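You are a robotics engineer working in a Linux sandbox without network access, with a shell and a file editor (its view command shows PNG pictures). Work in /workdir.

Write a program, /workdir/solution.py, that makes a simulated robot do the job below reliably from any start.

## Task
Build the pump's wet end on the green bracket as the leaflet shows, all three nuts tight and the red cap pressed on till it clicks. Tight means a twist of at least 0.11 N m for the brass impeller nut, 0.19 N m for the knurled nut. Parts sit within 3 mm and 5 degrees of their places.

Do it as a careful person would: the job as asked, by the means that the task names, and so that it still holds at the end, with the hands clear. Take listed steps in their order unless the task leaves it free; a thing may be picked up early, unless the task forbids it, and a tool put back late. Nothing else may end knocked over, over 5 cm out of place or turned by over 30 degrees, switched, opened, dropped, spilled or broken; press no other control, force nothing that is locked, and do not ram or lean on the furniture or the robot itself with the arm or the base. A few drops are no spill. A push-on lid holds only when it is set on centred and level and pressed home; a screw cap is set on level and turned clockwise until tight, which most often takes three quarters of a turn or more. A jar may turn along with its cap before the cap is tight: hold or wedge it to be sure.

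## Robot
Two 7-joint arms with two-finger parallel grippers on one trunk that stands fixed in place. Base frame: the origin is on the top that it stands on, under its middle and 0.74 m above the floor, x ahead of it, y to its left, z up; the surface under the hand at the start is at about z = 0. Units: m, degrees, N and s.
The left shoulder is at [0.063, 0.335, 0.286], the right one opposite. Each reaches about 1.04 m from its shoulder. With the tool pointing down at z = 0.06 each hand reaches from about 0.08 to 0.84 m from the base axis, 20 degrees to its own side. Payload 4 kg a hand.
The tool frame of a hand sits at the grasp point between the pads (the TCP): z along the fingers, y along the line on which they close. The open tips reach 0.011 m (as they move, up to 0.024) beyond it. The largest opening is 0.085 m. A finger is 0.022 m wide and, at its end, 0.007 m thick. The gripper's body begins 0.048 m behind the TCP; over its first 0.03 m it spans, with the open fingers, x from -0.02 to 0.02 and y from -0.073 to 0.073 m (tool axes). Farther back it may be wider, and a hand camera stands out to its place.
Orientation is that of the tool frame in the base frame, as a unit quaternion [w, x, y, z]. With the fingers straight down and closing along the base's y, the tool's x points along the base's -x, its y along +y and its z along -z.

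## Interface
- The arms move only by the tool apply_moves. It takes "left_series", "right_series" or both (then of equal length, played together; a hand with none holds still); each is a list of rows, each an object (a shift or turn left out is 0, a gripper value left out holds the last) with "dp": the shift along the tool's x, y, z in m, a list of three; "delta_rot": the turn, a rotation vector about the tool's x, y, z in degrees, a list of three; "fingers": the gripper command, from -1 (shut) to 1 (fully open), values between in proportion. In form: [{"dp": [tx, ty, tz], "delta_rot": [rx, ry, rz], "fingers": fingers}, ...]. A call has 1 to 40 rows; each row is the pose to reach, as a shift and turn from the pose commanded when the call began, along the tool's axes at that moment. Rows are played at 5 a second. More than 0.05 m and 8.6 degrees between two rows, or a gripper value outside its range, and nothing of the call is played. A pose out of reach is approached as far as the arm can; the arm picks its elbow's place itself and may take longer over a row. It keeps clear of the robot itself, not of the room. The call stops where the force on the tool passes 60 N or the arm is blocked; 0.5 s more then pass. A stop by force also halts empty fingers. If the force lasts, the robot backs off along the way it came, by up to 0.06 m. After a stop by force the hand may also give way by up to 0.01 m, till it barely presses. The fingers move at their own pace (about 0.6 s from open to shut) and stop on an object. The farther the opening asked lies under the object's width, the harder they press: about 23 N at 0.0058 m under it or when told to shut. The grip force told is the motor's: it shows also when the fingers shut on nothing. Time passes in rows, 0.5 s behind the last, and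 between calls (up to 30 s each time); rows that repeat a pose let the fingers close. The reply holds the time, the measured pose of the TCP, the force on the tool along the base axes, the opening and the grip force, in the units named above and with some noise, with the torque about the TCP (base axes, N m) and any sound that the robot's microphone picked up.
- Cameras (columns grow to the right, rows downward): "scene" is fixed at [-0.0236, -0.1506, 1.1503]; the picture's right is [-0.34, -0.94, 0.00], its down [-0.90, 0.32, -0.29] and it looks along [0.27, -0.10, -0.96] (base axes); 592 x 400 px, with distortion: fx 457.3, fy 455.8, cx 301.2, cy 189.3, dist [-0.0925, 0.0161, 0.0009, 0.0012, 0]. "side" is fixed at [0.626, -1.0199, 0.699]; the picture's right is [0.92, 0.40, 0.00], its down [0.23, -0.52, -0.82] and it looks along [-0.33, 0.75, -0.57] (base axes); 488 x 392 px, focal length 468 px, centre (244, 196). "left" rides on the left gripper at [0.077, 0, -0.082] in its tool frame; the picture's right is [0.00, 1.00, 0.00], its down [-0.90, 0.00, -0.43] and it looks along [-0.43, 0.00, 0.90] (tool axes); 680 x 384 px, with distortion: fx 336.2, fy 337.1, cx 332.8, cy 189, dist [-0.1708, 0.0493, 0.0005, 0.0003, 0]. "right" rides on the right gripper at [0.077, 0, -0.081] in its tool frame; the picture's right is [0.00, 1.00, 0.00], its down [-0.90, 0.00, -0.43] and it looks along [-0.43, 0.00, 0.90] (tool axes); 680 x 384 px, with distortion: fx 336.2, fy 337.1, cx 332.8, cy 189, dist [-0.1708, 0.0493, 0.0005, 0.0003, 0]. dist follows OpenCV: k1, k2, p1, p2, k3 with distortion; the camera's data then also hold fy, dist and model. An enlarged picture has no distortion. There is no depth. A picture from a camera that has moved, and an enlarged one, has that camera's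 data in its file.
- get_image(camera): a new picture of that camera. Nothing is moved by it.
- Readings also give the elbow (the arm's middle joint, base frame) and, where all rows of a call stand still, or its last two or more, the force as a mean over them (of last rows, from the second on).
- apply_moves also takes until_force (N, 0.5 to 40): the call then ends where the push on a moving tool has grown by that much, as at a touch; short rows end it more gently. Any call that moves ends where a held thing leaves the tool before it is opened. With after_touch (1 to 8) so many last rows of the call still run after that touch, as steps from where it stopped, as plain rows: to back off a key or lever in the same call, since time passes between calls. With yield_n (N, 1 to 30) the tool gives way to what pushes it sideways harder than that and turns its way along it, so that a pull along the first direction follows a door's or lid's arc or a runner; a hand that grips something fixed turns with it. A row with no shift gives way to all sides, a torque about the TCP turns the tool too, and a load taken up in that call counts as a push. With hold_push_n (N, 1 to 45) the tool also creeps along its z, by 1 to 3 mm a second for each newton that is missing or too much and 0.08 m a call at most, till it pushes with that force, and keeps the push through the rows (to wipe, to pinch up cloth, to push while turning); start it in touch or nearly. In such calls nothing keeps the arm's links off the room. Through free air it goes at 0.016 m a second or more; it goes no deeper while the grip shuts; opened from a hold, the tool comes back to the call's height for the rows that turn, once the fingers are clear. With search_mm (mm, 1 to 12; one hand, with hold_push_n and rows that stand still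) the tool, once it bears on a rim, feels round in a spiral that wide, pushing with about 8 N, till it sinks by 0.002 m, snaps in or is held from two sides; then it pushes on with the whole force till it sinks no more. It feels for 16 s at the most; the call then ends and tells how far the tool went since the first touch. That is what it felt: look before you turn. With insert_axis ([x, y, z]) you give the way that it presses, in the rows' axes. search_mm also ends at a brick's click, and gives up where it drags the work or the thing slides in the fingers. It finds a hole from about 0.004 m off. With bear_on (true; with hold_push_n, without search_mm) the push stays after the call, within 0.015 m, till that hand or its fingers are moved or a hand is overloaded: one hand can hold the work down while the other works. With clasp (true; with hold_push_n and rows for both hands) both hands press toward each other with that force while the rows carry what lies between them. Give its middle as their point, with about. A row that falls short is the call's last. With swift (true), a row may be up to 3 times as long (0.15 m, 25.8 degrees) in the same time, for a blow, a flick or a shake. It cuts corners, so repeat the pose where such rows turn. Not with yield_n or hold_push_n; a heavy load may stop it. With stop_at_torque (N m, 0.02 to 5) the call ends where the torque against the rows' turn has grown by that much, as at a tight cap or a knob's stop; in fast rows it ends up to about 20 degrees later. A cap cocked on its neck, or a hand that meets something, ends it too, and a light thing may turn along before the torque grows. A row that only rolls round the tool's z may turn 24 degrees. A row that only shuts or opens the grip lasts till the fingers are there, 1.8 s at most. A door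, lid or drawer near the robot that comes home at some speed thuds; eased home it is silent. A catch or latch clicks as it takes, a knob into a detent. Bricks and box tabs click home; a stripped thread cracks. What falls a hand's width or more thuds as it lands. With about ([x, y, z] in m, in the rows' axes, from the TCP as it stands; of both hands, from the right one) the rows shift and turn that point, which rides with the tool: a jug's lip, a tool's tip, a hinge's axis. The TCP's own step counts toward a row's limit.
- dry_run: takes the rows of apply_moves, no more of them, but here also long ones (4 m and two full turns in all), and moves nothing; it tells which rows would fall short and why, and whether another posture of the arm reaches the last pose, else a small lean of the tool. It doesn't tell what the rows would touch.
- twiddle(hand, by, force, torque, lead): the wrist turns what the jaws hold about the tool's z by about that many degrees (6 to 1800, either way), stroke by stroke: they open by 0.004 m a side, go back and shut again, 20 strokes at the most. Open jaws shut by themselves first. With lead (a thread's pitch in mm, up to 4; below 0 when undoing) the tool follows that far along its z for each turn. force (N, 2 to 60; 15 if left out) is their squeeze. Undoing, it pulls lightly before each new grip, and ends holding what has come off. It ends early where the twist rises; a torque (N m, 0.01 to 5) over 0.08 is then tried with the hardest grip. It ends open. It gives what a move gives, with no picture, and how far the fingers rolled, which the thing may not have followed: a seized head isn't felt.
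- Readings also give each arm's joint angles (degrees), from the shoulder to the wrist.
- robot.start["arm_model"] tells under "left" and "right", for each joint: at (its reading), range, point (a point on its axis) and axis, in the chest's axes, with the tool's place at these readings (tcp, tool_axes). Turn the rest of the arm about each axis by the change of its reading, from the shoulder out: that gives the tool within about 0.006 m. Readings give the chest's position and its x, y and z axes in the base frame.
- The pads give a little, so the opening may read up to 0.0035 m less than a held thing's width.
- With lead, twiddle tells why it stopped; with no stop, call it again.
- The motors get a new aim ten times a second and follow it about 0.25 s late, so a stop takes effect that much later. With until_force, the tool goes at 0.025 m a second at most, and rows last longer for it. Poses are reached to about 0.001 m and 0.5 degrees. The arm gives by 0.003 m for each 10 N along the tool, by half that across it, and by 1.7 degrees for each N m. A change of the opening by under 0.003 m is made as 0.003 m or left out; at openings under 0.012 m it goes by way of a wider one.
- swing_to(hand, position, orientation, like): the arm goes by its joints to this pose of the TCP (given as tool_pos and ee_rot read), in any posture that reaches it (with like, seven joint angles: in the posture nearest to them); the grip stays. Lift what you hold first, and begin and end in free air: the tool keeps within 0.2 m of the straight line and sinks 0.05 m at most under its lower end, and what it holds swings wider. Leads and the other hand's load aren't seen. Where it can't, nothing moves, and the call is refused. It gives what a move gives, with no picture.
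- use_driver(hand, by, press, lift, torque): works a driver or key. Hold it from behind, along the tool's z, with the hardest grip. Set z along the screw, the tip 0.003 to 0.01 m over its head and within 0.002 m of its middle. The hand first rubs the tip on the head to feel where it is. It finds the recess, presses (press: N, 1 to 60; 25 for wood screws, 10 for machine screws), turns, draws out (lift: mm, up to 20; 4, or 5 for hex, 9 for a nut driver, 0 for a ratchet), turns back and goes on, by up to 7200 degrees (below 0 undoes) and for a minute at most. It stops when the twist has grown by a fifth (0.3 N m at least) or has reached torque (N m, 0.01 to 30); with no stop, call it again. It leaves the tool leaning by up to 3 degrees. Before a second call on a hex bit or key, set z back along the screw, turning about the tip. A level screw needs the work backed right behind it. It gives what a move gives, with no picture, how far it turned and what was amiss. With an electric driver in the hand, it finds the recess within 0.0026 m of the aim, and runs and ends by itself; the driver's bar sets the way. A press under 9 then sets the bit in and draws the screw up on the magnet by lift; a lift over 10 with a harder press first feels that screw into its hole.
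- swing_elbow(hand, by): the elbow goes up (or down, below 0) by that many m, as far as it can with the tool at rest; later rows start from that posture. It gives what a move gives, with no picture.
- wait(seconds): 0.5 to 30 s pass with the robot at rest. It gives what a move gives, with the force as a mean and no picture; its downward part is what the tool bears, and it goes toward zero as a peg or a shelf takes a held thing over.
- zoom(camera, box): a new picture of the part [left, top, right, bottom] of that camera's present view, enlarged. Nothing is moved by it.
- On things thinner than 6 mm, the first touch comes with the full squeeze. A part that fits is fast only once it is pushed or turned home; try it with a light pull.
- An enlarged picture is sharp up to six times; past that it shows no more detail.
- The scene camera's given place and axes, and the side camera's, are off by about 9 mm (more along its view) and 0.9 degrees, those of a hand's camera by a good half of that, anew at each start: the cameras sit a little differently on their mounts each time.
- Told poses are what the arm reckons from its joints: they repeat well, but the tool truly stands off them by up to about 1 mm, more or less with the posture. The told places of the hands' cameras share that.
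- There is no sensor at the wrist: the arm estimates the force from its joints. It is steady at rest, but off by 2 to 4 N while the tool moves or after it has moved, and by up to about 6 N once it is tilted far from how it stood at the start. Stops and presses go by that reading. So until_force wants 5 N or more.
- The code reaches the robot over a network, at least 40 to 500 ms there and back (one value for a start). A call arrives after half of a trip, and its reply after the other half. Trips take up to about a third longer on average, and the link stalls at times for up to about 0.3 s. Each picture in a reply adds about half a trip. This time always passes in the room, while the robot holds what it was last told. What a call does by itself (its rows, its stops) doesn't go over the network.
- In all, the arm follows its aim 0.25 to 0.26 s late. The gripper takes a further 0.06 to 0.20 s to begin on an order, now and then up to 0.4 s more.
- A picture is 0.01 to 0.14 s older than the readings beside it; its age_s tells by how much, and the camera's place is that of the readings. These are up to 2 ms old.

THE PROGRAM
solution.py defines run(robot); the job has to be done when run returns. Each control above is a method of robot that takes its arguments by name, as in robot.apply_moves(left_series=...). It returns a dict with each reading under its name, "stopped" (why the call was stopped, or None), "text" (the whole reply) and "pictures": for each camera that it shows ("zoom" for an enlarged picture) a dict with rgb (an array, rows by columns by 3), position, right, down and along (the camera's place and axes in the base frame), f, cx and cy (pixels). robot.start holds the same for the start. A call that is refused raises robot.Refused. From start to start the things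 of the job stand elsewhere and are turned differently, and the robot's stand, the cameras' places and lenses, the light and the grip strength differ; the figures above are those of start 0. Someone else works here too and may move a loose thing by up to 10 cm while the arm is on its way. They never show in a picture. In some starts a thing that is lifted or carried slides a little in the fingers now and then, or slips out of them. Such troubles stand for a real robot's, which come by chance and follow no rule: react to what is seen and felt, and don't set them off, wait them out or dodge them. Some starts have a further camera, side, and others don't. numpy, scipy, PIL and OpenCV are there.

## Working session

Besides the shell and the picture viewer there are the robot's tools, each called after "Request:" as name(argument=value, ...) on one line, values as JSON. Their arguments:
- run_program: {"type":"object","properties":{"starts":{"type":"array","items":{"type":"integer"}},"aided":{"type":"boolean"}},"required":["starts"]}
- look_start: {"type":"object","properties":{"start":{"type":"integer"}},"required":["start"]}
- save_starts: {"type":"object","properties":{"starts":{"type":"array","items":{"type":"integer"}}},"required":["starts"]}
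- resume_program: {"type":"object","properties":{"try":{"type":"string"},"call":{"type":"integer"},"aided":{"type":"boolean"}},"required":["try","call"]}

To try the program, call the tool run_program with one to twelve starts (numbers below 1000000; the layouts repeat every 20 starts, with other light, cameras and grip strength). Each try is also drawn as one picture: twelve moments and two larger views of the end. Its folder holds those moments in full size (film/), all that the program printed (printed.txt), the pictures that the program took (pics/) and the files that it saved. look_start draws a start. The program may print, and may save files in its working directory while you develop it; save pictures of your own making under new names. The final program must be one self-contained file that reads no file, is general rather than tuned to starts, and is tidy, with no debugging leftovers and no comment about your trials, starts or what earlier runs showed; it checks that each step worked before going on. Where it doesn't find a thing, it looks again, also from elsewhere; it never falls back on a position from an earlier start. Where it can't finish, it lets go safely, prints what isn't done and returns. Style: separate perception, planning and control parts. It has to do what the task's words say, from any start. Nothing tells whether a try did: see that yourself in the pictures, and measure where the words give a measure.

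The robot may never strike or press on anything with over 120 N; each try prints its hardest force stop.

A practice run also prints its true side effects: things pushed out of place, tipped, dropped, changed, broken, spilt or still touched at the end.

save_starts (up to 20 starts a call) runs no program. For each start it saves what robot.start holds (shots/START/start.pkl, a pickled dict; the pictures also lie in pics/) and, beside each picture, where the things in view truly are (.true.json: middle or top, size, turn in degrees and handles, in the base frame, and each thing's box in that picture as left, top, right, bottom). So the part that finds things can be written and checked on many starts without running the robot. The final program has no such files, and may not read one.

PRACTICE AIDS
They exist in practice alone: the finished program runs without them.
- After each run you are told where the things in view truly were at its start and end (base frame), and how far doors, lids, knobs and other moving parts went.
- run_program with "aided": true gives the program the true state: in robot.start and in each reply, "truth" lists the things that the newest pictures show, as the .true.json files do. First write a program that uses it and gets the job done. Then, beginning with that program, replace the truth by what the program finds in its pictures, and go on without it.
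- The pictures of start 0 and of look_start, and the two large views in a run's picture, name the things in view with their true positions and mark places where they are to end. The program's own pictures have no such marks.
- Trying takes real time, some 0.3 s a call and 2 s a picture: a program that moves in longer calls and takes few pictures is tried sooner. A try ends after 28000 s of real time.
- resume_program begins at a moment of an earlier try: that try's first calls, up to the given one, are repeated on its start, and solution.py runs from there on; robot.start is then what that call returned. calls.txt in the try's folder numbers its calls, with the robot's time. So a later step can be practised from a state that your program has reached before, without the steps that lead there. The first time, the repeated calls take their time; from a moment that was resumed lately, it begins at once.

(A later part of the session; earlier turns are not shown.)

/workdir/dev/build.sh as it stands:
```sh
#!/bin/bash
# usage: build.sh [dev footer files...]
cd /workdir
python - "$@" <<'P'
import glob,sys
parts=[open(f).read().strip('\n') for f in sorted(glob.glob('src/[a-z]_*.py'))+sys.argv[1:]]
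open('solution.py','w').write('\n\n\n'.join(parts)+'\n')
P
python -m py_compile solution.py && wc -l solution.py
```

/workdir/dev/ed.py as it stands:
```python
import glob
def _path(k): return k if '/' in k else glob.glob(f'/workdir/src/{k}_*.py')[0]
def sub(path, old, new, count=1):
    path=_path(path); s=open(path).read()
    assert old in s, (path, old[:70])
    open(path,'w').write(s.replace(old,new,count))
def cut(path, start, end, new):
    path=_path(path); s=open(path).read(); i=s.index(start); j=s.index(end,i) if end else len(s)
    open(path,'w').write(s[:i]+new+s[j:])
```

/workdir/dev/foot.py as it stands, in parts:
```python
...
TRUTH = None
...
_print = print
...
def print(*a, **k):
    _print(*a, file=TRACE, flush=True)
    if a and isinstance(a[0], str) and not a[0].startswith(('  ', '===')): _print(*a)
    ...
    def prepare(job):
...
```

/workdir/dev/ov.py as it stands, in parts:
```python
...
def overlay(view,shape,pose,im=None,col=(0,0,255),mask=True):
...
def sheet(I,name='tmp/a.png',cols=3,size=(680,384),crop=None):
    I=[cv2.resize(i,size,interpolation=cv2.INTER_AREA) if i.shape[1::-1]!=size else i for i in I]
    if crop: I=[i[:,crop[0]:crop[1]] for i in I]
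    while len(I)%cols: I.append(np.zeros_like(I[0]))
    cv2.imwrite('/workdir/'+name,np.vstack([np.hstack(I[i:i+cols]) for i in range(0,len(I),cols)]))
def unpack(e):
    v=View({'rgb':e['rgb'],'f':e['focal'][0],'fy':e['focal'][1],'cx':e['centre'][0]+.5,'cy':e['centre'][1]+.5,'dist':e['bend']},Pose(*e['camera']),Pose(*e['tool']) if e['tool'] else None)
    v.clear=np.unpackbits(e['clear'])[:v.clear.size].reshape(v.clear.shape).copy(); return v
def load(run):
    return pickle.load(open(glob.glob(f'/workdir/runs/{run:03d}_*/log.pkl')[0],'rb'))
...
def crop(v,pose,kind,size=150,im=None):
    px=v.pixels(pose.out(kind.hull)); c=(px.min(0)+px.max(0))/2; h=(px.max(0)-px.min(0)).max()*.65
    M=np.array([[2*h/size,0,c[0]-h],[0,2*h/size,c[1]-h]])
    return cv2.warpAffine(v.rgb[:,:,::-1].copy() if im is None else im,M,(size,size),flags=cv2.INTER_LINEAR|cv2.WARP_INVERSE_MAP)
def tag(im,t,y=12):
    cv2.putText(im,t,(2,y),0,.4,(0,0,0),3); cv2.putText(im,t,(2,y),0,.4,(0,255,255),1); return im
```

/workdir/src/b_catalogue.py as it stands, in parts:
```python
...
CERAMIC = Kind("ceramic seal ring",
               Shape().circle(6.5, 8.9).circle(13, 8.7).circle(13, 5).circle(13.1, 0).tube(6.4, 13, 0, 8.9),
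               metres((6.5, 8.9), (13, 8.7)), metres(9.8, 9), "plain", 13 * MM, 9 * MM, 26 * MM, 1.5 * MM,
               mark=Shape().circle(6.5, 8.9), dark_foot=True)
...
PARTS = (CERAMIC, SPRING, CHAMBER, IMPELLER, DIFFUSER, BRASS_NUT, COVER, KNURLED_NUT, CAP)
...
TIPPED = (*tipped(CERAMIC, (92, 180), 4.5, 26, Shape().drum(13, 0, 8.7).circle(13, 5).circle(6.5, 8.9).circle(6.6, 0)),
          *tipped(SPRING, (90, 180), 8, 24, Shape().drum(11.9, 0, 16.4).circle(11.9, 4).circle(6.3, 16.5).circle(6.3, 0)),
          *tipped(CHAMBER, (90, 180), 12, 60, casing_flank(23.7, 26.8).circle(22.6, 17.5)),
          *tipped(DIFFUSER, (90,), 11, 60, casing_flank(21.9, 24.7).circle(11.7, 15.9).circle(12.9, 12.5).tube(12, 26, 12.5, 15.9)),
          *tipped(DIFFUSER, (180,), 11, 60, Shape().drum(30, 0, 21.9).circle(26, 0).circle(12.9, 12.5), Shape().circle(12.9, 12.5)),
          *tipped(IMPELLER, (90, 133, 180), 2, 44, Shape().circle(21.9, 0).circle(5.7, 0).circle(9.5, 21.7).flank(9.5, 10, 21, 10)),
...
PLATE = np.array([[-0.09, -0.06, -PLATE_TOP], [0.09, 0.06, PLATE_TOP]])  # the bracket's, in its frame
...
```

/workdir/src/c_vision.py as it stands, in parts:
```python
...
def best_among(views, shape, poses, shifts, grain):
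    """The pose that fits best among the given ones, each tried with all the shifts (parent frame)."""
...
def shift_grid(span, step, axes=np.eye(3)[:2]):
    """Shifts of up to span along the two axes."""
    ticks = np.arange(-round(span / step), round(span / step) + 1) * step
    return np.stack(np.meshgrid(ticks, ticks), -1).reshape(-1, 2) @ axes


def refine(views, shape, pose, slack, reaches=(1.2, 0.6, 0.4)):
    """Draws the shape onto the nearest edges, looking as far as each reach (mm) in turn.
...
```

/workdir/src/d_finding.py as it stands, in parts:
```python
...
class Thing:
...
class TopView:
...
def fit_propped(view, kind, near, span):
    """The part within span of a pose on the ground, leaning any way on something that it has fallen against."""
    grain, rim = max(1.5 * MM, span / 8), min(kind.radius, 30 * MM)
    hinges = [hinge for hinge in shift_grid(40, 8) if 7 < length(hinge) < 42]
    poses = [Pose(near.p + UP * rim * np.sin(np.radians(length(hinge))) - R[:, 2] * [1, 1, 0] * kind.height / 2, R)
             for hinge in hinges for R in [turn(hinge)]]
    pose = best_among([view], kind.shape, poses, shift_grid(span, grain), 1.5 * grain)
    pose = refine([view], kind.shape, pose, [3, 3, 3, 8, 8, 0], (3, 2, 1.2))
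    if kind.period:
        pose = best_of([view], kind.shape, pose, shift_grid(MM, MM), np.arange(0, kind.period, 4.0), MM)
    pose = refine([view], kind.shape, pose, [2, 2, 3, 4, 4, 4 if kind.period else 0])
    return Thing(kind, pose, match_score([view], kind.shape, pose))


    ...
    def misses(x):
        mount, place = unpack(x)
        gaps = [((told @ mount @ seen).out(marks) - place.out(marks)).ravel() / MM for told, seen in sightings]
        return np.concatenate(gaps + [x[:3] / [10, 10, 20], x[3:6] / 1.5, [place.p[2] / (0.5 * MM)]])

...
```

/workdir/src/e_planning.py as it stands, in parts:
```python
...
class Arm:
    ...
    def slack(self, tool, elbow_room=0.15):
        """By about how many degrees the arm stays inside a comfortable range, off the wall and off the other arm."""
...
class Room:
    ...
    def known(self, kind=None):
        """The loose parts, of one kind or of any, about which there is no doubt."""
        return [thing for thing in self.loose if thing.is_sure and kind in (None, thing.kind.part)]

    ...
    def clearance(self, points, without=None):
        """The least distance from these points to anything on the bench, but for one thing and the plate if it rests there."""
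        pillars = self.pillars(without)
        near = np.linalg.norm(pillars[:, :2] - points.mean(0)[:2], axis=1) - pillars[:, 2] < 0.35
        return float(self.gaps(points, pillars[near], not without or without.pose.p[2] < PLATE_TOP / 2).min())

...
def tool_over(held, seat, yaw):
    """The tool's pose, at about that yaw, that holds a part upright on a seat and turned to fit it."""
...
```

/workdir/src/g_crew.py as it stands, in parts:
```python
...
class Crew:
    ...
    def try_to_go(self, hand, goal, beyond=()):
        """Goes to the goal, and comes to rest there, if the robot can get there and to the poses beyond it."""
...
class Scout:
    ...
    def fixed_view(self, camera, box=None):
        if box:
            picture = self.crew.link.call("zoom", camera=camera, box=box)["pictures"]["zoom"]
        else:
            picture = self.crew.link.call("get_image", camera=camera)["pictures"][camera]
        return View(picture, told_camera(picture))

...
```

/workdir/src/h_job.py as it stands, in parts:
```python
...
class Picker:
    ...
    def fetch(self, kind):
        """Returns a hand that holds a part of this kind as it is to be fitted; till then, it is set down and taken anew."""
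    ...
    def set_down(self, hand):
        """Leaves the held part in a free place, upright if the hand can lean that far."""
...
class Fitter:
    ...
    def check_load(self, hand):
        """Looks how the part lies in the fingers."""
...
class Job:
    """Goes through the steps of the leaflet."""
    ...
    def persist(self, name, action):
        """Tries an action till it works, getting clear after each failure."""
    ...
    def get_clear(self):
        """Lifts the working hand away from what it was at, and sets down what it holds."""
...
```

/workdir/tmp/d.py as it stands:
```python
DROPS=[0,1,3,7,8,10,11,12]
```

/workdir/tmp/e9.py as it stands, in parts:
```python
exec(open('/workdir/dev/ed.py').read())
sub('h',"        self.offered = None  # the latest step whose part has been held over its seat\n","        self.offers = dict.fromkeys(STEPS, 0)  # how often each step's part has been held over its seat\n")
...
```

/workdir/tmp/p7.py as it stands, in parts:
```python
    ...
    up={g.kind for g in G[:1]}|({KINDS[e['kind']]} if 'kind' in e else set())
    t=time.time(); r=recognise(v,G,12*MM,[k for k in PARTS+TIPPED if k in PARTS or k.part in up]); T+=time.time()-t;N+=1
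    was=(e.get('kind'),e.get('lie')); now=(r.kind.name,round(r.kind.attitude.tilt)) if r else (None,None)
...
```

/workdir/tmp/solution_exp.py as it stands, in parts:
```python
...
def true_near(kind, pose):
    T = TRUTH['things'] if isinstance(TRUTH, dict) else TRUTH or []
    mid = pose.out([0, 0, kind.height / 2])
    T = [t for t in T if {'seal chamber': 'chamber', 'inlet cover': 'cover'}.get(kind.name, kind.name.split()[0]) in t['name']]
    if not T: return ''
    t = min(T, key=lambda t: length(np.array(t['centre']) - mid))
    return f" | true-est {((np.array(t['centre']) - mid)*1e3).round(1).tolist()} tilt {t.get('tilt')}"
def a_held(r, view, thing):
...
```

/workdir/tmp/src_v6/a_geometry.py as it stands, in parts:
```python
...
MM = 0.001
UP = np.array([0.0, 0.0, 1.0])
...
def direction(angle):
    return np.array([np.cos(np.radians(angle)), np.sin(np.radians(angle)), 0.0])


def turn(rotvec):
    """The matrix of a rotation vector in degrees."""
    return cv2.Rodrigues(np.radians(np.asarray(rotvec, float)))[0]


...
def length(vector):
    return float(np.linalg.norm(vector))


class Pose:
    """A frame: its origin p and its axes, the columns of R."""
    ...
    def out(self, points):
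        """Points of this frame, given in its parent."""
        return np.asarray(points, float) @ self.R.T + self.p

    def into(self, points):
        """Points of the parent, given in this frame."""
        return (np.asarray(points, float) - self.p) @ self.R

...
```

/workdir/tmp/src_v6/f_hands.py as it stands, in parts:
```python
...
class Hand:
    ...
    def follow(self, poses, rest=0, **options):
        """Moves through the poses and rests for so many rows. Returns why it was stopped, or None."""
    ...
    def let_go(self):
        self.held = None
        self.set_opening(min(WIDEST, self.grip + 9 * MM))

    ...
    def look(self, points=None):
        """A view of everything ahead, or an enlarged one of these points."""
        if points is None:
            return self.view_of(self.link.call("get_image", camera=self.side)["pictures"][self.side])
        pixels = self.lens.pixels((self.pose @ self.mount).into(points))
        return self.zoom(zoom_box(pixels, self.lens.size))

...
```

View /workdir/tmp/a.png

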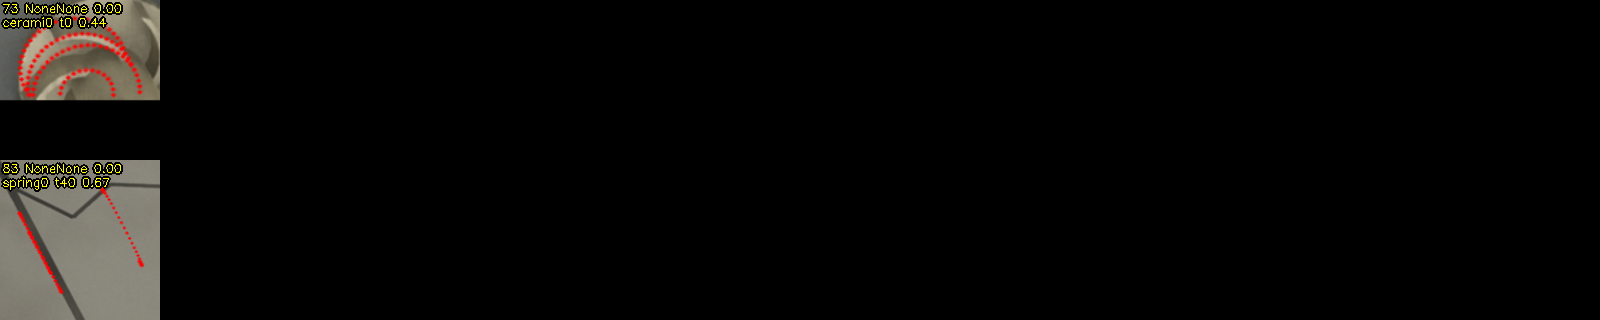

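```bash
cd /workdir; cat > tmp/e.py <<'E'
exec(open('/workdir/dev/ed.py').read())
cut('d','''    grain, rim = max(1.5 * MM, span / 8)''','''    pose = refine([view], kind.shape, pose, [3, 3, 3, 8, 8, 0]''','''    grain, rim, toward_eye = max(1.5 * MM, span / 8), min(kind.radius, 30 * MM), view.camera.p - near.p
    tilts = [turn(hinge) for hinge in shift_grid(40, 8) if 7 < length(hinge) < 42]
    poses = [Pose(near.p + UP * rim * length(R[:2, 2]) - R[:, 2] * [1, 1, 0] * kind.height / 2, R)
             for R in tilts if R[:, 2] @ toward_eye > 0.45 * length(toward_eye)]
    pose = best_among([view], kind.shape, poses or [near], shift_grid(span, grain), 1.5 * grain)
''')
E
python tmp/e.py; cat > tmp/exp3.py <<'E'
# dev only: drop parts on edges and on other parts, and get them back
ATTEMPTS = 6
def _run(robot):
    job = Job(robot); job.prepare(); room, crew = job.room, job.crew; rng = np.random.default_rng(int(time.time()))
    quiet = globals()['print']
    def hush(*a, **k):
        if a and str(a[0]).startswith('Trouble'): notes.append(a[0].split(': ')[-1][:22]); a = ('  ' + a[0],)
        quiet(*a, **k)
    globals()['print'] = hush
    for kind in ORDER:
        notes = []
        things = room.known(kind)
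        if not things: continue
        others = [things[i] for i in rng.permutation(len(things))[1:]]
        for t in others: room.loose.remove(t); room.built.append(t)
        try:
            hand = job.persist('first', lambda: job.picker.fetch(kind)); notes = []
            r = min(kind.radius, .03)
            for _ in range(400):
                if rng.random() < .6:
                    axis = rng.integers(2); p = np.array([rng.uniform(-.09, .09), rng.uniform(-.06, .06), 0])
                    p[axis] = rng.choice([-1, 1]) * (PLATE[1, axis] + rng.uniform(0, .8) * r); p = hand.bracket.out(p)
                else:
                    o = room.known()[rng.integers(len(room.known()))]; p = o.pose.p + direction(rng.uniform(0, 360)) * (min(o.kind.radius, .03) + rng.uniform(.1, .8) * r)
                goal = tool_over(hand.held, Pose(p * [1, 1, 0] + UP * rng.uniform(.015, .06)), rng.uniform(0, 360))
                if hand.arm.slack(goal) > 5 and room.clearance(goal.out(hand.body)) > 0.004 and crew.try_to_go(hand, goal): break
            hand.let_go(); job.get_clear(); hand.follow([hand.aim], rest=8)
            hand.look(); T = list(TRUTH['things'] if isinstance(TRUTH, dict) else TRUTH); job.scout.fixed_view('scene'); T += list(TRUTH['things'] if isinstance(TRUTH, dict) else TRUTH)
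            key = {'seal chamber': 'chamber', 'inlet cover': 'cover'}.get(kind.name, kind.name.split()[0])
            T = [t for t in T if key in t['name'] and not (key == 'impeller' and 'nut' in t['name']) and all(length((np.array(t['centre']) - o.pose.p)[:2]) > 0.008 for o in others)]
            where = f"{(hand.bracket.into(T[0]['centre']) * 1e3).round().astype(int).tolist()} tilt {T[0]['tilt']}" if T else 'unseen'
            print('=== drop', kind.name, where, 'call', crew.link.count)
            try:
                hand = job.persist('again', lambda: job.picker.fetch(kind)); job.fitter.check_load(hand); result = 'ok'
                job.picker.set_down(hand)
            except Trouble as trouble:
                result = f'FAILED {trouble}'; job.get_clear()
                room.loose = [t for t in room.loose if t.kind.part is not kind]
                room.built.append(Thing(kind, Pose(np.array(T[0]['centre']) * [1, 1, 0] if T else [9, 9, 0])))
            _print('D', key, where, result, notes)
        except Trouble as trouble:
            _print('T', kind.name, trouble); job.get_clear()
        for t in others: room.built.remove(t); room.loose.append(t)
        room.misses.clear()
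E
echo "ORDER=[IMPELLER,CHAMBER,IMPELLER,DIFFUSER,CERAMIC,CAP,IMPELLER,DIFFUSER,SPRING,COVER]" > tmp/d.py; dev/build.sh dev/dbg.py tmp/d.py dev/foot.py tmp/exp3.py
```

```text
2586 solution.py
```

Request:
run_program(starts=[90,99], aided=true)

```text
start 90: the program ran to its end; ended at 2008 s after 1423 calls; force stops 0; side effects: none; picture: runs/040_start90/film.png
truly, at the start (base frame, m): ceramic seal ring middle [0.415, 0.143, 0.005], turned 41.0 degrees; spring seal middle [0.06, 0.07, 0.008], turned -20.0 degrees; steel seal chamber middle [0.404, -0.166, 0.014], turned 40.0 degrees; impeller middle [0.301, 0.112, 0.011], turned -37.0 degrees; impeller middle [0.169, 0.008, 0.011], turned -166.0 degrees; impeller middle [0.259, -0.096, 0.011], turned 19.0 degrees; diffuser ring middle [0.444, -0.075, 0.013], turned -88.0 degrees; diffuser ring middle [0.673, -0.025, 0.013], turned -78.0 degrees; inlet cover middle [0.768, 0.114, 0.027], turned -39.0 degrees; brass impeller nut middle [0.741, -0.079, 0.008], turned 153.0 degrees; knurled nut middle [0.522, 0.154, 0.009], turned -173.0 degrees; knurled nut middle [0.603, -0.031, 0.009], turned -100.0 degrees; red dust cap middle [0.622, -0.168, 0.008], turned -14.0 degrees; leaflet middle [0.431, 0.307, 0.133], turned -4.0 degrees
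truly, at the end (base frame, m): ceramic seal ring middle [0.296, 0.087, 0.01], turned -115.0 degrees; spring seal middle [0.669, -0.147, 0.008], turned 15.0 degrees; steel seal chamber middle [0.423, -0.214, 0.014], turned 36.0 degrees; impeller middle [0.301, 0.112, 0.011], turned -37.0 degrees; impeller middle [0.196, 0.032, 0.011], turned -141.0 degrees; impeller middle [0.266, -0.167, 0.011], turned -158.0 degrees; diffuser ring middle [0.541, -0.296, 0.013], turned 73.0 degrees; diffuser ring middle [0.549, -0.141, 0.015], turned -147.0 degrees; inlet cover middle [-0.136, -0.185, 0.027], turned 99.0 degrees; brass impeller nut middle [0.741, -0.079, 0.008], turned 153.0 degrees; knurled nut middle [0.522, 0.154, 0.009], turned -173.0 degrees; knurled nut middle [0.603, -0.031, 0.009], turned -100.0 degrees; red dust cap middle [0.547, -0.141, 0.008], turned 50.0 degrees
D impeller [-116, -2, 11] tilt 0 ok []
D chamber [129, 11, 14] tilt 0 ok []
D impeller [-128, 39, 11] tilt 180 ok ['it is no longer as it ', 'it is no longer as it ', 'it is no longer as it ', 'it is no longer as it ']
D diffuser [134, -76, 13] tilt 0 ok []
D ceramic [-104, 68, 10] tilt 28 FAILED the again could not be managed ['the fingers met someth', 'the fingers met someth', 'it is no longer as it ', 'none is to be seen wit', 'it is no longer as it ', 'it is no longer as it ']
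D red [182, -299, 19] tilt 40 ok ['it is no longer as it ', 'it is no longer as it ']
D impeller [-66, -76, 17] tilt 16 ok ['it is no longer as it ']
D diffuser [163, -189, 21] tilt 18 ok []
D spring [-83, -114, 8] tilt 180 ok ['it is no longer as it ']
D cover [-64, -111, 28] tilt 1 ok []
real 1689 cpu 613

start 99: the program ran to its end; ended at 1183 s after 747 calls; force stops 0; side effects: none; picture: runs/040_start99/film.png
truly, at the start (base frame, m): ceramic seal ring middle [0.241, -0.131, 0.005], turned -28.0 degrees; spring seal middle [0.395, 0.131, 0.008], turned 128.0 degrees; steel seal chamber middle [0.346, -0.109, 0.014], turned -107.0 degrees; impeller middle [0.247, -0.039, 0.011], turned 103.0 degrees; impeller middle [0.224, 0.038, 0.011], turned 143.0 degrees; impeller middle [0.086, 0.09, 0.011], turned 82.0 degrees; diffuser ring middle [0.558, -0.099, 0.013], turned 13.0 degrees; diffuser ring middle [0.79, 0.078, 0.013], turned 104.0 degrees; inlet cover middle [0.575, 0.08, 0.027], turned -31.0 degrees; brass impeller nut middle [0.692, -0.236, 0.008], turned 175.0 degrees; knurled nut middle [0.439, -0.144, 0.009], turned 157.0 degrees; knurled nut middle [0.627, -0.114, 0.009], turned -128.0 degrees; red dust cap middle [0.48, 0.184, 0.008], turned 90.0 degrees; leaflet middle [0.444, 0.327, 0.133], turned 1.0 degrees
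truly, at the end (base frame, m): ceramic seal ring middle [0.233, -0.161, 0.005], turned -25.0 degrees; spring seal middle [0.513, -0.113, 0.008], turned -53.0 degrees; steel seal chamber middle [0.355, -0.236, 0.014], turned -6.0 degrees; impeller middle [0.592, -0.035, 0.011], turned 116.0 degrees; impeller middle [0.216, 0.047, 0.011], turned 132.0 degrees; impeller middle [0.516, -0.229, 0.011], turned -18.0 degrees; diffuser ring middle [0.113, -0.085, 0.013], turned 110.0 degrees; diffuser ring middle [0.307, 0.155, 0.013], turned -57.0 degrees; inlet cover middle [0.67, 0.084, 0.027], turned 67.0 degrees; brass impeller nut middle [0.692, -0.236, 0.008], turned 175.0 degrees; knurled nut middle [0.439, -0.144, 0.009], turned 157.0 degrees; knurled nut middle [0.627, -0.114, 0.009], turned -128.0 degrees; red dust cap middle [0.353, -0.118, 0.008], turned -123.0 degrees; leaflet middle [0.444, 0.327, 0.133], turned 1.0 degrees; shaft seal carton middle [0.92, 0.34, 0.045], turned -7.0 degrees
D impeller [-83, -81, 16] tilt 15 ok []
D chamber [124, -142, 26] tilt 30 ok []
D impeller [65, -83, 11] tilt 0 ok []
D diffuser [-60, -75, 19] tilt 14 ok ['it is no longer as it ']
D ceramic [109, -34, 5] tilt 0 ok []
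D red [-104, -113, 8] tilt 0 ok []
D impeller [44, -86, 11] tilt 0 ok []
D diffuser [-181, -27, 13] tilt 180 ok []
D spring [61, -83, 12] tilt 90 ok []
D cover [-130, 69, 27] tilt 0 ok []
real 782 cpu 181
```

```bash
cd /workdir; grep -a -E 'Trouble|recognise|take|===|held|scan 4' runs/040_start90/trace.txt | awk '/=== drop/{f=1} f' | grep -a -v -- '-> None' | grep -a -v 's=0\.[23]' | cut -c1-175 | sed 's/recognise //; s/true-est//' > tmp/o.txt; wc -l tmp/o.txt; awk '/=== drop/{n++} n==3||n==5' tmp/o.txt | head -70
```

```text
232 tmp/o.txt
=== drop impeller [-128, 39, 11] tilt 180 call 174
  [('seal ', 0.57), ('impel', 0.52)] [273.0, 56.0] -> impeller180 [272.4, 57.5, 0.3] yaw=0.0 tilt=0.0 s=0.91  |  [-0.4, 0.5, -0.3] tilt 180
  [('impel', 0.25), ('impel', 0.18)] [318.0, -31.0] -> impeller90 [311.2, -14.3, 10.0] yaw=0.3 tilt=0.0 s=0.68  |  [-39.2, 72.3, -20.9] tilt 180
  scan 4 7.5 s; missing {'impeller': -1}
  [('impel', 0.68)] [311.0, -14.0] -> impeller90 [309.9, -8.4, 9.9] yaw=-178.5 tilt=0.0 s=0.59  |  [-37.9, 66.4, -20.8] tilt 180
  Trouble with the again: it is no longer as it was.
  [('impel', 0.59)] [310.0, -8.0] -> impeller133 [318.3, -0.7, 9.8] yaw=-177.6 tilt=0.0 s=0.44  |  [-46.3, 58.7, -17.7] tilt 180
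  Trouble with the again: it is no longer as it was.
  Trouble with the again: it is no longer as it was.
  [('impel', 0.91)] [272.0, 58.0] -> impeller180 [272.4, 58.3, -0.2] yaw=0.0 tilt=0.0 s=0.79  |  [-0.4, -0.3, 0.2] tilt 180
  take right lean=-35 yaw=0 cost=291 suits=False
  Trouble with the again: it is no longer as it was.
  [('seal ', 0.47), ('impel', 0.45)] [573.0, -306.0] -> impeller133 [570.8, -308.5, 0.2] yaw=-128.7 tilt=0.0 s=0.89  |  [-3.8, -5.5, -5.2] tilt 133
  scan 4 8.5 s; missing {}
  [('impel', 0.89)] [571.0, -309.0] -> impeller133 [570.6, -308.4, -0.7] yaw=-128.1 tilt=0.0 s=0.87  |  [-3.6, -5.6, -4.3] tilt 133
  take right lean=0 yaw=52 cost=214 suits=False
  [('impel', 1.0)] [541.0, -299.0] -> impeller90 [545.4, -296.0, -1.2] yaw=-57.2 tilt=0.0 s=0.80  |  [4.6, -8.0, 0.3] tilt 90
  take right lean=-35 yaw=123 cost=158 suits=False
  [('impel', 1.0)] [540.0, -297.0] -> impeller [539.5, -296.3, -0.5] yaw=-55.5 tilt=0.0 s=0.79  |  [0.5, -0.7, 0.5] tilt 0
  take right lean=0 yaw=-175 cost=8 suits=True
  held impeller [0.7, 0.3, 34.8] yaw=-118.6 tilt=1.4 s=0.57 was [0.2, 0.0, 35.3] -119.0  |  [0.3, -0.5, 0.5] tilt 0
  [('diffu', 0.76)] [444.0, -73.0] -> diffuser ring [443.8, -74.1, -0.6] yaw=0.0 tilt=0.0 s=0.73  |  [0.2, -0.9, 1.1] tilt 0
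  take right lean=0 yaw=90 cost=30 suits=True
=== drop ceramic seal ring [-104, 68, 10] tilt 28 call 390
  scan 4 6.1 s; missing {'ceramic seal ring': 1}
  scan 4 10.8 s; missing {'ceramic seal ring': 1}
  scan 4 6.2 s; missing {'ceramic seal ring': 1}
  [('sprin', 0.66)] [308.0, 79.0] -> ceramic seal ring [298.1, 88.8, 7.1] yaw=0.2 tilt=28.0 s=0.89  |  [-1.7, 0.3, -1.1] tilt 28
  [('ceram', 0.89)] [298.0, 89.0] -> ceramic seal ring [298.1, 89.8, 5.9] yaw=3.2 tilt=33.7 s=0.92  |  [-1.6, -0.4, 0.3] tilt 28
  take left lean=-20.01438981415627 yaw=79 cost=132 suits=False
  Trouble with the again: the fingers met something.
  [('ceram', 0.92)] [298.0, 90.0] -> ceramic seal ring [298.1, 90.0, 6.3] yaw=3.2 tilt=39.2 s=0.87  |  [-1.6, -0.2, 0.2] tilt 28
  take left lean=-25.696247250170686 yaw=80 cost=166 suits=False
  Trouble with the again: the fingers met something.
  [('ceram', 0.87)] [298.0, 92.0] -> ceramic seal ring [296.0, 85.6, 0.3] yaw=3.2 tilt=0.0 s=0.74  |  [-0.0, 1.4, 5.2] tilt 28
  Trouble with the again: it is no longer as it was.
  scan 4 5.8 s; missing {'ceramic seal ring': 1}
  scan 4 8.4 s; missing {'ceramic seal ring': 1}
  [('ceram', 0.24)] [307.0, 71.0] -> ceramic seal ring [298.6, 83.6, 3.6] yaw=-1.1 tilt=16.1 s=0.66  |  [-1.4, 3.0, 2.1] tilt 28
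  scan 4 7.7 s; missing {'ceramic seal ring': 1}
  [('sprin', 0.66)] [308.0, 79.0] -> ceramic seal ring [298.7, 88.3, 7.6] yaw=0.3 tilt=28.0 s=0.88  |  [-2.2, 0.8, -1.6] tilt 28
  [('sprin', 0.57)] [312.0, 82.0] -> ceramic seal ring [301.1, 88.0, 9.3] yaw=2.3 tilt=27.9 s=0.88  |  [-4.7, 1.0, -3.3] tilt 28
  [('seal ', 1.01), ('diffu', 1.01)] [671.0, -26.0] -> diffuser ring [674.0, -24.9, -1.2] yaw=0.0 tilt=0.0 s=0.80  |  [-1.0, -0.1, 1.7] tilt 0
  [('sprin', 0.94), ('ceram', 0.86)] [61.0, 70.0] -> spring seal [60.2, 70.5, -0.5] yaw=0.0 tilt=0.0 s=0.91  |  [-0.2, -0.5, 0.2] tilt 0
  [('sprin', 0.94), ('ceram', 0.94)] [297.0, 84.0] -> ceramic seal ring [295.5, 86.4, -0.1] yaw=0.0 tilt=0.0 s=0.78  |  [0.5, 0.6, 5.6] tilt 28
  [('red c', 0.93)] [622.0, -169.0] -> red cap [621.7, -168.1, 0.0] yaw=0.0 tilt=0.0 s=0.83  |  [0.3, 0.1, 0.5] tilt 0
  [('impel', 0.87), ('seal ', 0.84)] [302.0, 103.0] -> impeller [301.3, 112.3, -0.6] yaw=52.1 tilt=0.0 s=0.82  |  [-0.3, -0.3, 0.6] tilt 0
  [('impel', 0.86), ('impel', 0.75)] [197.0, 32.0] -> impeller [195.9, 31.7, -0.6] yaw=8.2 tilt=0.0 s=0.87  |  [0.1, 0.3, 0.6] tilt 0
  [('impel', 0.75), ('impel', 0.73)] [267.0, -167.0] -> impeller [266.8, -167.4, -0.4] yaw=52.1 tilt=0.0 s=0.82  |  [0.2, 0.4, 0.4] tilt 0
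  [('inlet', 0.75)] [768.0, 113.0] -> inlet cover [769.2, 113.3, -1.0] yaw=140.6 tilt=0.0 s=0.83  |  [-1.2, 0.7, 1.0] tilt 0
  [('seal ', 0.75), ('seal ', 0.67)] [422.0, -214.0] -> seal chamber [422.2, -213.9, -0.1] yaw=0.0 tilt=0.0 s=0.67  |  [0.8, -0.1, 0.6] tilt 0
  [('brass', 0.64), ('brass', 0.63)] [741.0, -79.0] -> brass nut [740.6, -78.9, -0.1] yaw=3.0 tilt=0.0 s=0.71  |  [0.4, -0.1, -0.2] tilt 0
  [('knurl', 0.61), ('diffu', 0.49)] [604.0, -32.0] -> knurled nut [603.3, -31.3, -0.6] yaw=12.5 tilt=0.0 s=0.53  |  [-0.3, 0.3, 1.1] tilt 0
  [('impel', 0.59), ('ceram', 0.46)] [800.0, 118.0] -> impeller90 [799.0, 103.7, -0.0] yaw=100.5 tilt=0.0 s=0.47  |  [-58.0, -182.7, -13.9] tilt 0
  [('knurl', 0.57), ('diffu', 0.5)] [523.0, 153.0] -> knurled nut [522.7, 153.6, -0.2] yaw=12.9 tilt=0.0 s=0.42  |  [-0.7, 0.4, 0.7] tilt 0
  scan 4 54.8 s; missing {'ceramic seal ring': 1, 'impeller': -1, 'diffuser ring': 1, 'knurled nut': 1}
  [('diffu', 0.84), ('diffu', 0.82)] [545.0, -295.0] -> diffuser ring [540.8, -296.0, -1.7] yaw=0.0 tilt=0.0 s=0.80  |  [0.2, -0.0, 2.2] tilt 0
  scan 4 16.5 s; missing {'ceramic seal ring': 1, 'impeller': -1, 'knurled nut': 1}
  scan 4 5.6 s; missing {'ceramic seal ring': 1, 'impeller': -1, 'knurled nut': 1}
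  [('knurl', 0.61), ('diffu', 0.5)] [523.0, 153.0] -> knurled nut [522.7, 152.7, -0.3] yaw=-0.1 tilt=0.0 s=0.75  |  [-0.7, 1.3, 0.8] tilt 0
  scan 4 7.4 s; missing {'ceramic seal ring': 1, 'impeller': -1}
  scan 4 12.9 s; missing {'ceramic seal ring': 1, 'impeller': -1}
  scan 4 8.2 s; missing {'ceramic seal ring': 1, 'impeller': -1}
  scan 4 4.9 s; missing {'ceramic seal ring': 1, 'impeller': -1}
  scan 4 5.6 s; missing {'ceramic seal ring': 1, 'impeller': -1}
  scan 4 8.4 s; missing {'ceramic seal ring': 1, 'impeller': -1}
  [('sprin', 0.82), ('ceram', 0.82)] [299.0, 82.0] -> ceramic seal ring [296.6, 86.5, 3.5] yaw=0.1 tilt=27.4 s=0.91  |  [-0.2, 2.6, 2.5] tilt 28
  [('ceram', 0.17), ('ceram', 0.16)] [464.0, 23.0] -> ceramic seal ring [451.8, 20.0, 10.0] yaw=0.0 tilt=0.0 s=0.51  |  [-155.8, 67.0, -4.5] tilt 28
  scan 4 11.9 s; missing {'impeller': -1}
  Trouble with the again: none is to be seen within reach.
```

```bash
cd /workdir; awk '/=== drop/{n++} n>=6&&n<=9' tmp/o.txt | head -70
```

```text
=== drop red cap [182, -299, 19] tilt 40 call 968
  [('red c', 0.65), ('red c', 0.53)] [584.0, -282.0] -> red cap [580.6, -279.5, 20.1] yaw=0.0 tilt=25.7 s=0.79  |  [0.0, -2.8, -7.9] tilt 40
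  scan 4 8.8 s; missing {'impeller': -1}
  [('red c', 0.79)] [581.0, -279.0] -> red cap [579.5, -279.7, 14.1] yaw=7.3 tilt=35.5 s=0.62  |  [-0.5, -3.2, -1.2] tilt 40
  Trouble with the again: it is no longer as it was.
  [('red c', 0.62)] [580.0, -280.0] -> red cap [576.7, -280.0, 13.2] yaw=1.4 tilt=36.9 s=0.81  |  [0.0, -0.4, -0.2] tilt 40
  Trouble with the again: it is no longer as it was.
  [('red c', 0.81)] [577.0, -280.0] -> red cap [576.4, -280.7, 12.8] yaw=3.2 tilt=36.2 s=0.84  |  [0.5, 0.0, 0.1] tilt 40
  take right lean=-28.91694898184567 yaw=-162 cost=174 suits=False
  [('red c', 0.48)] [582.0, -278.0] -> red cap [575.8, -281.9, 12.8] yaw=5.2 tilt=40.4 s=0.84  |  [1.1, 0.4, 0.5] tilt 40
  [('red c', 0.35)] [596.0, -271.0] -> red cap [577.3, -280.6, 14.2] yaw=2.8 tilt=41.8 s=0.84  |  [-0.9, -0.4, -0.8] tilt 40
  [('red c', 1.0)] [548.0, -142.0] -> red cap [547.0, -140.4, 0.4] yaw=1.6 tilt=0.0 s=0.76  |  [-0.0, -0.6, 0.1] tilt 0
  take right lean=0 yaw=-163 cost=11 suits=True
  held red cap [-1.3, 0.3, 25.4] yaw=-164.8 tilt=1.2 s=0.75 was [-0.2, 0.0, 25.1] -164.8  |  [0.9, -0.5, 0.5] tilt 0
  [('impel', 0.84)] [269.0, -169.0] -> impeller [267.8, -166.8, -0.7] yaw=51.9 tilt=0.0 s=0.76  |  [-0.8, -0.2, 0.7] tilt 0
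  take left lean=0 yaw=112 cost=7 suits=True
=== drop impeller [-66, -76, 17] tilt 16 call 1051
  [('impel', 0.77), ('brass', 0.77)] [338.0, -63.0] -> impeller [335.1, -53.5, 4.3] yaw=8.0 tilt=15.7 s=0.82  |  [-0.2, -0.6, 2.1] tilt 16
  scan 4 6.9 s; missing {}
  Trouble with the again: it is no longer as it was.
  [('impel', 0.84), ('impel', 0.79)] [253.0, -106.0] -> impeller [250.1, -102.3, -0.5] yaw=8.9 tilt=0.0 s=0.83  |  [-0.1, 1.3, 0.5] tilt 0
  scan 4 6.1 s; missing {}
  [('impel', 0.83)] [250.0, -102.0] -> impeller [250.8, -100.4, -0.8] yaw=8.2 tilt=0.0 s=0.78  |  [-0.8, -0.6, 0.8] tilt 0
  take left lean=0 yaw=128 cost=12 suits=True
  held impeller [0.6, -0.4, 35.6] yaw=120.1 tilt=2.2 s=0.72 was [0.1, 0.0, 36.1] 120.3  |  [-0.9, -0.7, 0.5] tilt 0
  [('diffu', 0.78)] [675.0, -22.0] -> diffuser ring [673.9, -23.5, -1.2] yaw=0.0 tilt=0.0 s=0.73  |  [-0.9, -1.5, 1.7] tilt 0
  take left lean=0 yaw=165 cost=20 suits=True
=== drop diffuser ring [163, -189, 21] tilt 18 call 1108
  [('diffu', 0.22), ('diffu', 0.22)] [479.0, -35.0] -> seal chamber90 [474.6, -21.0, 10.0] yaw=0.9 tilt=0.0 s=0.47  |  [-51.6, -193.0, -26.0] tilt 0
  scan 4 16.0 s; missing {'seal chamber': -1, 'impeller': -1, 'diffuser ring': 1}
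  scan 4 10.0 s; missing {'seal chamber': -1, 'impeller': -1, 'diffuser ring': 1}
  [('knurl', 0.4), ('diffu', 0.36)] [339.0, 17.0] -> knurled nut [339.2, 18.0, 10.0] yaw=9.9 tilt=0.0 s=0.41  |  [182.8, 136.0, -9.5] tilt 0
  scan 4 6.1 s; missing {'seal chamber': -1, 'impeller': -1, 'diffuser ring': 1}
  [('sprin', 0.98), ('sprin', 0.74)] [60.0, 66.0] -> spring seal [59.6, 66.4, -0.6] yaw=0.0 tilt=0.0 s=0.96  |  [0.4, 3.6, 0.3] tilt 0
  [('impel', 0.82), ('impel', 0.79)] [268.0, -169.0] -> impeller [268.2, -169.0, -0.2] yaw=51.9 tilt=0.0 s=0.84  |  [-2.2, 2.0, 0.2] tilt 0
  [('impel', 0.82), ('impel', 0.8)] [196.0, 29.0] -> impeller [196.0, 29.2, -0.4] yaw=8.0 tilt=0.0 s=0.83  |  [0.0, 2.8, 0.4] tilt 0
  [('inlet', 0.76), ('seal ', 0.74)] [767.0, 116.0] -> inlet cover [767.6, 117.5, -1.2] yaw=141.4 tilt=0.0 s=0.83  |  [0.4, -3.5, 1.2] tilt 0
  [('brass', 0.71), ('red c', 0.37)] [742.0, -75.0] -> brass nut [741.7, -75.1, -0.1] yaw=3.7 tilt=0.0 s=0.76  |  [-0.7, -3.9, -0.1] tilt 0
  [('impel', 0.68), ('sprin', 0.61)] [301.0, 111.0] -> impeller [300.5, 110.6, -0.3] yaw=55.8 tilt=0.0 s=0.81  |  [0.5, 1.4, 0.3] tilt 0
  [('impel', 0.64), ('red c', 0.63)] [793.0, 134.0] -> impeller90 [798.0, 119.5, 0.0] yaw=123.0 tilt=0.0 s=0.44  |  [-57.0, -198.5, -13.9] tilt 0
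  [('knurl', 0.63), ('diffu', 0.49)] [605.0, -29.0] -> knurled nut [603.9, -29.1, -0.3] yaw=12.7 tilt=0.0 s=0.47  |  [-0.9, -1.9, 0.8] tilt 0
  [('knurl', 0.57), ('diffu', 0.54)] [521.0, 155.0] -> knurled nut [521.0, 154.5, -0.4] yaw=-0.1 tilt=0.0 s=0.50  |  [1.0, -0.5, 0.9] tilt 0
  scan 4 46.8 s; missing {'seal chamber': 1, 'impeller': -1, 'diffuser ring': 1, 'red cap': 1}
  [('seal ', 0.96), ('seal ', 0.74)] [423.0, -214.0] -> seal chamber [422.6, -213.6, -1.0] yaw=0.0 tilt=0.0 s=0.86  |  [0.4, -0.4, 1.5] tilt 0
  [('seal ', 0.87), ('diffu', 0.87)] [565.0, -169.0] -> diffuser ring [562.5, -162.0, 6.5] yaw=-0.9 tilt=17.7 s=0.74  |  [0.3, -1.9, 2.6] tilt 18
  scan 4 29.6 s; missing {'impeller': -1, 'red cap': 1}
  scan 4 6.8 s; missing {'impeller': -1, 'red cap': 1}
  [('red c', 0.28), ('red c', 0.23)] [466.0, 28.0] -> red cap90 [455.3, 11.7, 10.0] yaw=130.9 tilt=0.0 s=0.48  |  [92.7, -152.7, -22.2] tilt 0
  scan 4 8.4 s; missing {'impeller': -1}
  [('diffu', 0.74)] [563.0, -162.0] -> diffuser ring [562.4, -163.3, 8.4] yaw=-0.9 tilt=17.3 s=0.75  |  [0.6, -0.6, 0.7] tilt 18
  take right lean=-17.70766204475856 yaw=125 cost=86 suits=False
  [('diffu', 1.0)] [548.0, -142.0] -> diffuser ring [547.6, -141.7, 1.0] yaw=77.0 tilt=0.0 s=0.77  |  [0.4, -0.3, 1.5] tilt 0
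  take right lean=0 yaw=-163 cost=10 suits=True
  held diffuser ring [-0.2, 0.3, 33.2] yaw=120.2 tilt=0.1 s=0.73 was [0.3, 0.0, 33.2] 120.2  |  [0.9, 0.1, 0.9] tilt 0
  [('sprin', 0.96)] [60.0, 66.0] -> spring seal [60.0, 69.9, -0.9] yaw=0.0 tilt=0.0 s=0.75  |  [0.0, 0.1, 0.6] tilt 0
  take right lean=-12 yaw=-120 cost=114 suits=False
  [('sprin', 1.0)] [120.0, 114.0] -> spring seal [120.4, 113.9, -0.6] yaw=-67.4 tilt=0.0 s=0.69  |  [0.6, 0.1, 0.4] tilt 0
  take right lean=0 yaw=-142 cost=24 suits=True
=== drop spring seal [-83, -114, 8] tilt 180 call 1277
  [('sprin', 0.61), ('sprin', 0.59)] [319.0, -94.0] -> spring seal [317.3, -93.9, -0.2] yaw=0.0 tilt=0.0 s=0.78  |  [-0.3, -0.1, -0.0] tilt 180
  scan 4 7.3 s; missing {'impeller': -1}
  [('sprin', 0.78)] [317.0, -94.0] -> spring seal180 [317.1, -94.1, -0.5] yaw=0.0 tilt=0.0 s=0.60  |  [-0.1, 0.1, 0.2] tilt 180
  Trouble with the again: it is no longer as it was.
  [('sprin', 0.6)] [317.0, -94.0] -> spring seal180 [316.3, -93.8, -0.6] yaw=0.0 tilt=0.0 s=0.60  |  [0.7, -0.2, 0.4] tilt 180
  take right lean=-35 yaw=165 cost=292 suits=False
  [('sprin', 1.0)] [113.0, 115.0] -> spring seal90 [116.4, 115.3, 0.0] yaw=172.1 tilt=0.0 s=0.75  |  [-0.4, -0.3, 0.1] tilt 90
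  take right lean=-35 yaw=-8 cost=155 suits=False
  [('sprin', 1.0)] [121.0, 113.0] -> spring seal [123.1, 110.5, -0.7] yaw=172.3 tilt=0.0 s=0.68  |  [0.9, -0.5, 0.5] tilt 0
  take right lean=0 yaw=-143 cost=24 suits=True
  held spring seal [-0.3, 0.4, 25.6] yaw=44.9 tilt=1.2 s=0.80 was [0.1, 0.0, 25.9] 44.9  |  [1.1, 0.8, 0.9] tilt 0
```

```bash
cd /workdir; grep -a -A12 'take left lean=-20.01' runs/040_start90/trace.txt | cut -c1-230; grep -a -A12 'take left lean=-25.69' runs/040_start90/trace.txt | cut -c1-230 | grep -a until;  grep -a -A9 'take right lean=-35 yaw=0 cost=291' runs/040_start90/trace.txt | cut -c1-230; cat > tmp/p8.py <<'E'
exec(open('/workdir/dev/ov.py').read())
L=pickle.load(open('runs/040_start90/log.pkl','rb')); I=[]; F=[]
for e in L:
    if e['tag']=='rec' and 'kind' in e:
        k=[k for k in PARTS+TIPPED if k.name==e['kind'] and round(k.attitude.tilt)==e['lie']][0]; p=Pose(*e['pose'])
        if k.lies and e['score']>.4 or k is CERAMIC and e['score']>.4 and len(F)<14 and p.p[0]<.5 and not F.append(1):
            v=unpack(e); I.append(tag(crop(v,p,k,190,overlay(v,k.shape,p)),f"{k.name[:8]}{e['lie']} t{p.tilt:.0f} {e['score']:.2f}"))
print(len(I)); sheet(I[:40],cols=10,size=(190,190))
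E
python tmp/p8.py
```

```text
  take left lean=-20.01438981415627 yaw=79 cost=132 suits=False
  scan 1 0.2 s; missing {}
  #446 t=618.3 apply l n=4  p=[296.9, 80.9, 43.2] yaw=78.7 F=[-1.2, 0.8, 1.9] w=38.0 q=[53, 40, -7, 112, 25, 46, 21] 
  close ceramic seal ring [297.7, 89.6, 5.6] yaw=3.2 tilt=33.7 s=0.92  | true-est [-1.3, -0.1, 0.6] tilt 28
  #448 t=619.9 apply l n=3 {'until_force': 8} p=[296.4, 80.7, 35.0] yaw=78.6 F=[-1.0, 0.6, 2.5] w=38.0 q=[54, 41, -7, 113, 26, 45, 21] {'stopped': 'stopped in row 3 (left hand): the force on the tool changed by as much as was aske
  #449 t=620.7 apply l n=1  p=[296.5, 80.8, 35.0] yaw=78.6 F=[-0.9, 0.4, 2.4] w=38.0 q=[54, 41, -7, 113, 26, 45, 21] 
  #450 t=621.7 apply l n=2  p=[296.6, 80.9, 38.2] yaw=78.7 F=[-1.3, -0.4, 0.6] w=38.0 q=[53, 40, -7, 113, 26, 46, 21] 
  #451 t=622.9 apply l n=2 {'until_force': 8} p=[297.2, 80.3, 35.1] yaw=78.6 F=[-3.3, 0.6, 2.7] w=38.0 q=[53, 41, -7, 113, 26, 45, 21] {'stopped': 'stopped in row 2 (left hand): the force on the tool changed by as much as was aske
  #452 t=623.7 apply l n=1  p=[297.2, 80.4, 35.1] yaw=78.6 F=[-3.1, 0.5, 2.5] w=38.0 q=[53, 41, -7, 113, 26, 45, 21] 
  Trouble with the again: the fingers met something.
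  #453 t=625.9 apply l n=8  p=[295.8, 80.8, 199.9] yaw=78.6 F=[-1.9, -0.3, 0.7] w=38.0 q=[49, 23, -12, 104, 18, 71, 31] 
  #455 t=628.1 apply l n=7  p=[296.7, 78.7, 82.8] yaw=80.1 F=[-1.5, -0.5, 1.9] w=38.0 q=[55, 38, -9, 107, 25, 59, 20] 
  recognise [('ceram', 0.92)] [298.0, 90.0] -> ceramic seal ring [298.1, 90.0, 6.3] yaw=3.2 tilt=39.2 s=0.87  | true-est [-1.6, -0.2, 0.2] tilt 28
  #460 t=632.2 apply l n=3 {'until_force': 8} p=[297.4, 79.2, 35.1] yaw=80.0 F=[-1.8, -1.4, 4.0] w=38.0 q=[56, 44, -7, 108, 26, 52, 17] {'stopped': 'stopped in row 3 (left hand): the force on the tool changed by as much as was ask
  #463 t=635.2 apply l n=2 {'until_force': 8} p=[297.8, 79.3, 35.2] yaw=80.0 F=[-3.1, -1.9, 3.4] w=38.0 q=[56, 44, -7, 108, 26, 52, 17] {'stopped': 'stopped in row 2 (left hand): the force on the tool changed by as much as was ask
  take right lean=-35 yaw=0 cost=291 suits=False
  scan 1 0.1 s; missing {}
  #228 t=296.4 apply r n=3  p=[267.1, 58.0, 52.3] yaw=-0.1 F=[0.4, 0.2, -0.3] w=56.1 q=[89, 42, 5, 118, 64, 36, 36] 
  close impeller180 [272.4, 58.3, -0.2] yaw=0.0 tilt=0.0 s=0.79  | true-est [-0.4, -0.3, 0.2] tilt 180
  #229 t=297.9 apply r n=3 {'until_force': 8} p=[267.2, 58.0, 35.4] yaw=-0.1 F=[-0.3, 1.1, 0.7] w=56.1 q=[90, 44, 6, 118, 67, 34, 32] 
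  #230 t=298.9 apply r n=2  p=[267.4, 58.0, 35.5] yaw=-0.1 F=[-0.3, 1.2, 0.6] w=56.1 q=[90, 44, 6, 118, 67, 34, 32] 
  close impeller180 [272.4, 58.3, -0.2] yaw=0.0 tilt=0.0 s=0.79  | true-est [-0.4, -0.3, 0.2] tilt 180
  #231 t=300.8 apply r n=2  p=[267.3, 58.0, 35.4] yaw=-0.1 F=[-0.3, 1.1, 0.8] w=43.6 q=[90, 44, 6, 118, 67, 34, 32] 
  #232 t=301.9 apply r n=2  p=[267.3, 57.5, 90.4] yaw=-0.1 F=[-0.2, -0.6, -0.7] w=43.6 q=[86, 36, 2, 117, 59, 40, 44] 
  #233 t=304.4 apply r n=9  p=[324.2, -57.3, 420.3] yaw=-16.0 F=[0.3, -1.1, -1.3] w=43.6 q=[40, 9, -7, 76, 1, 95, 117] 
27
```

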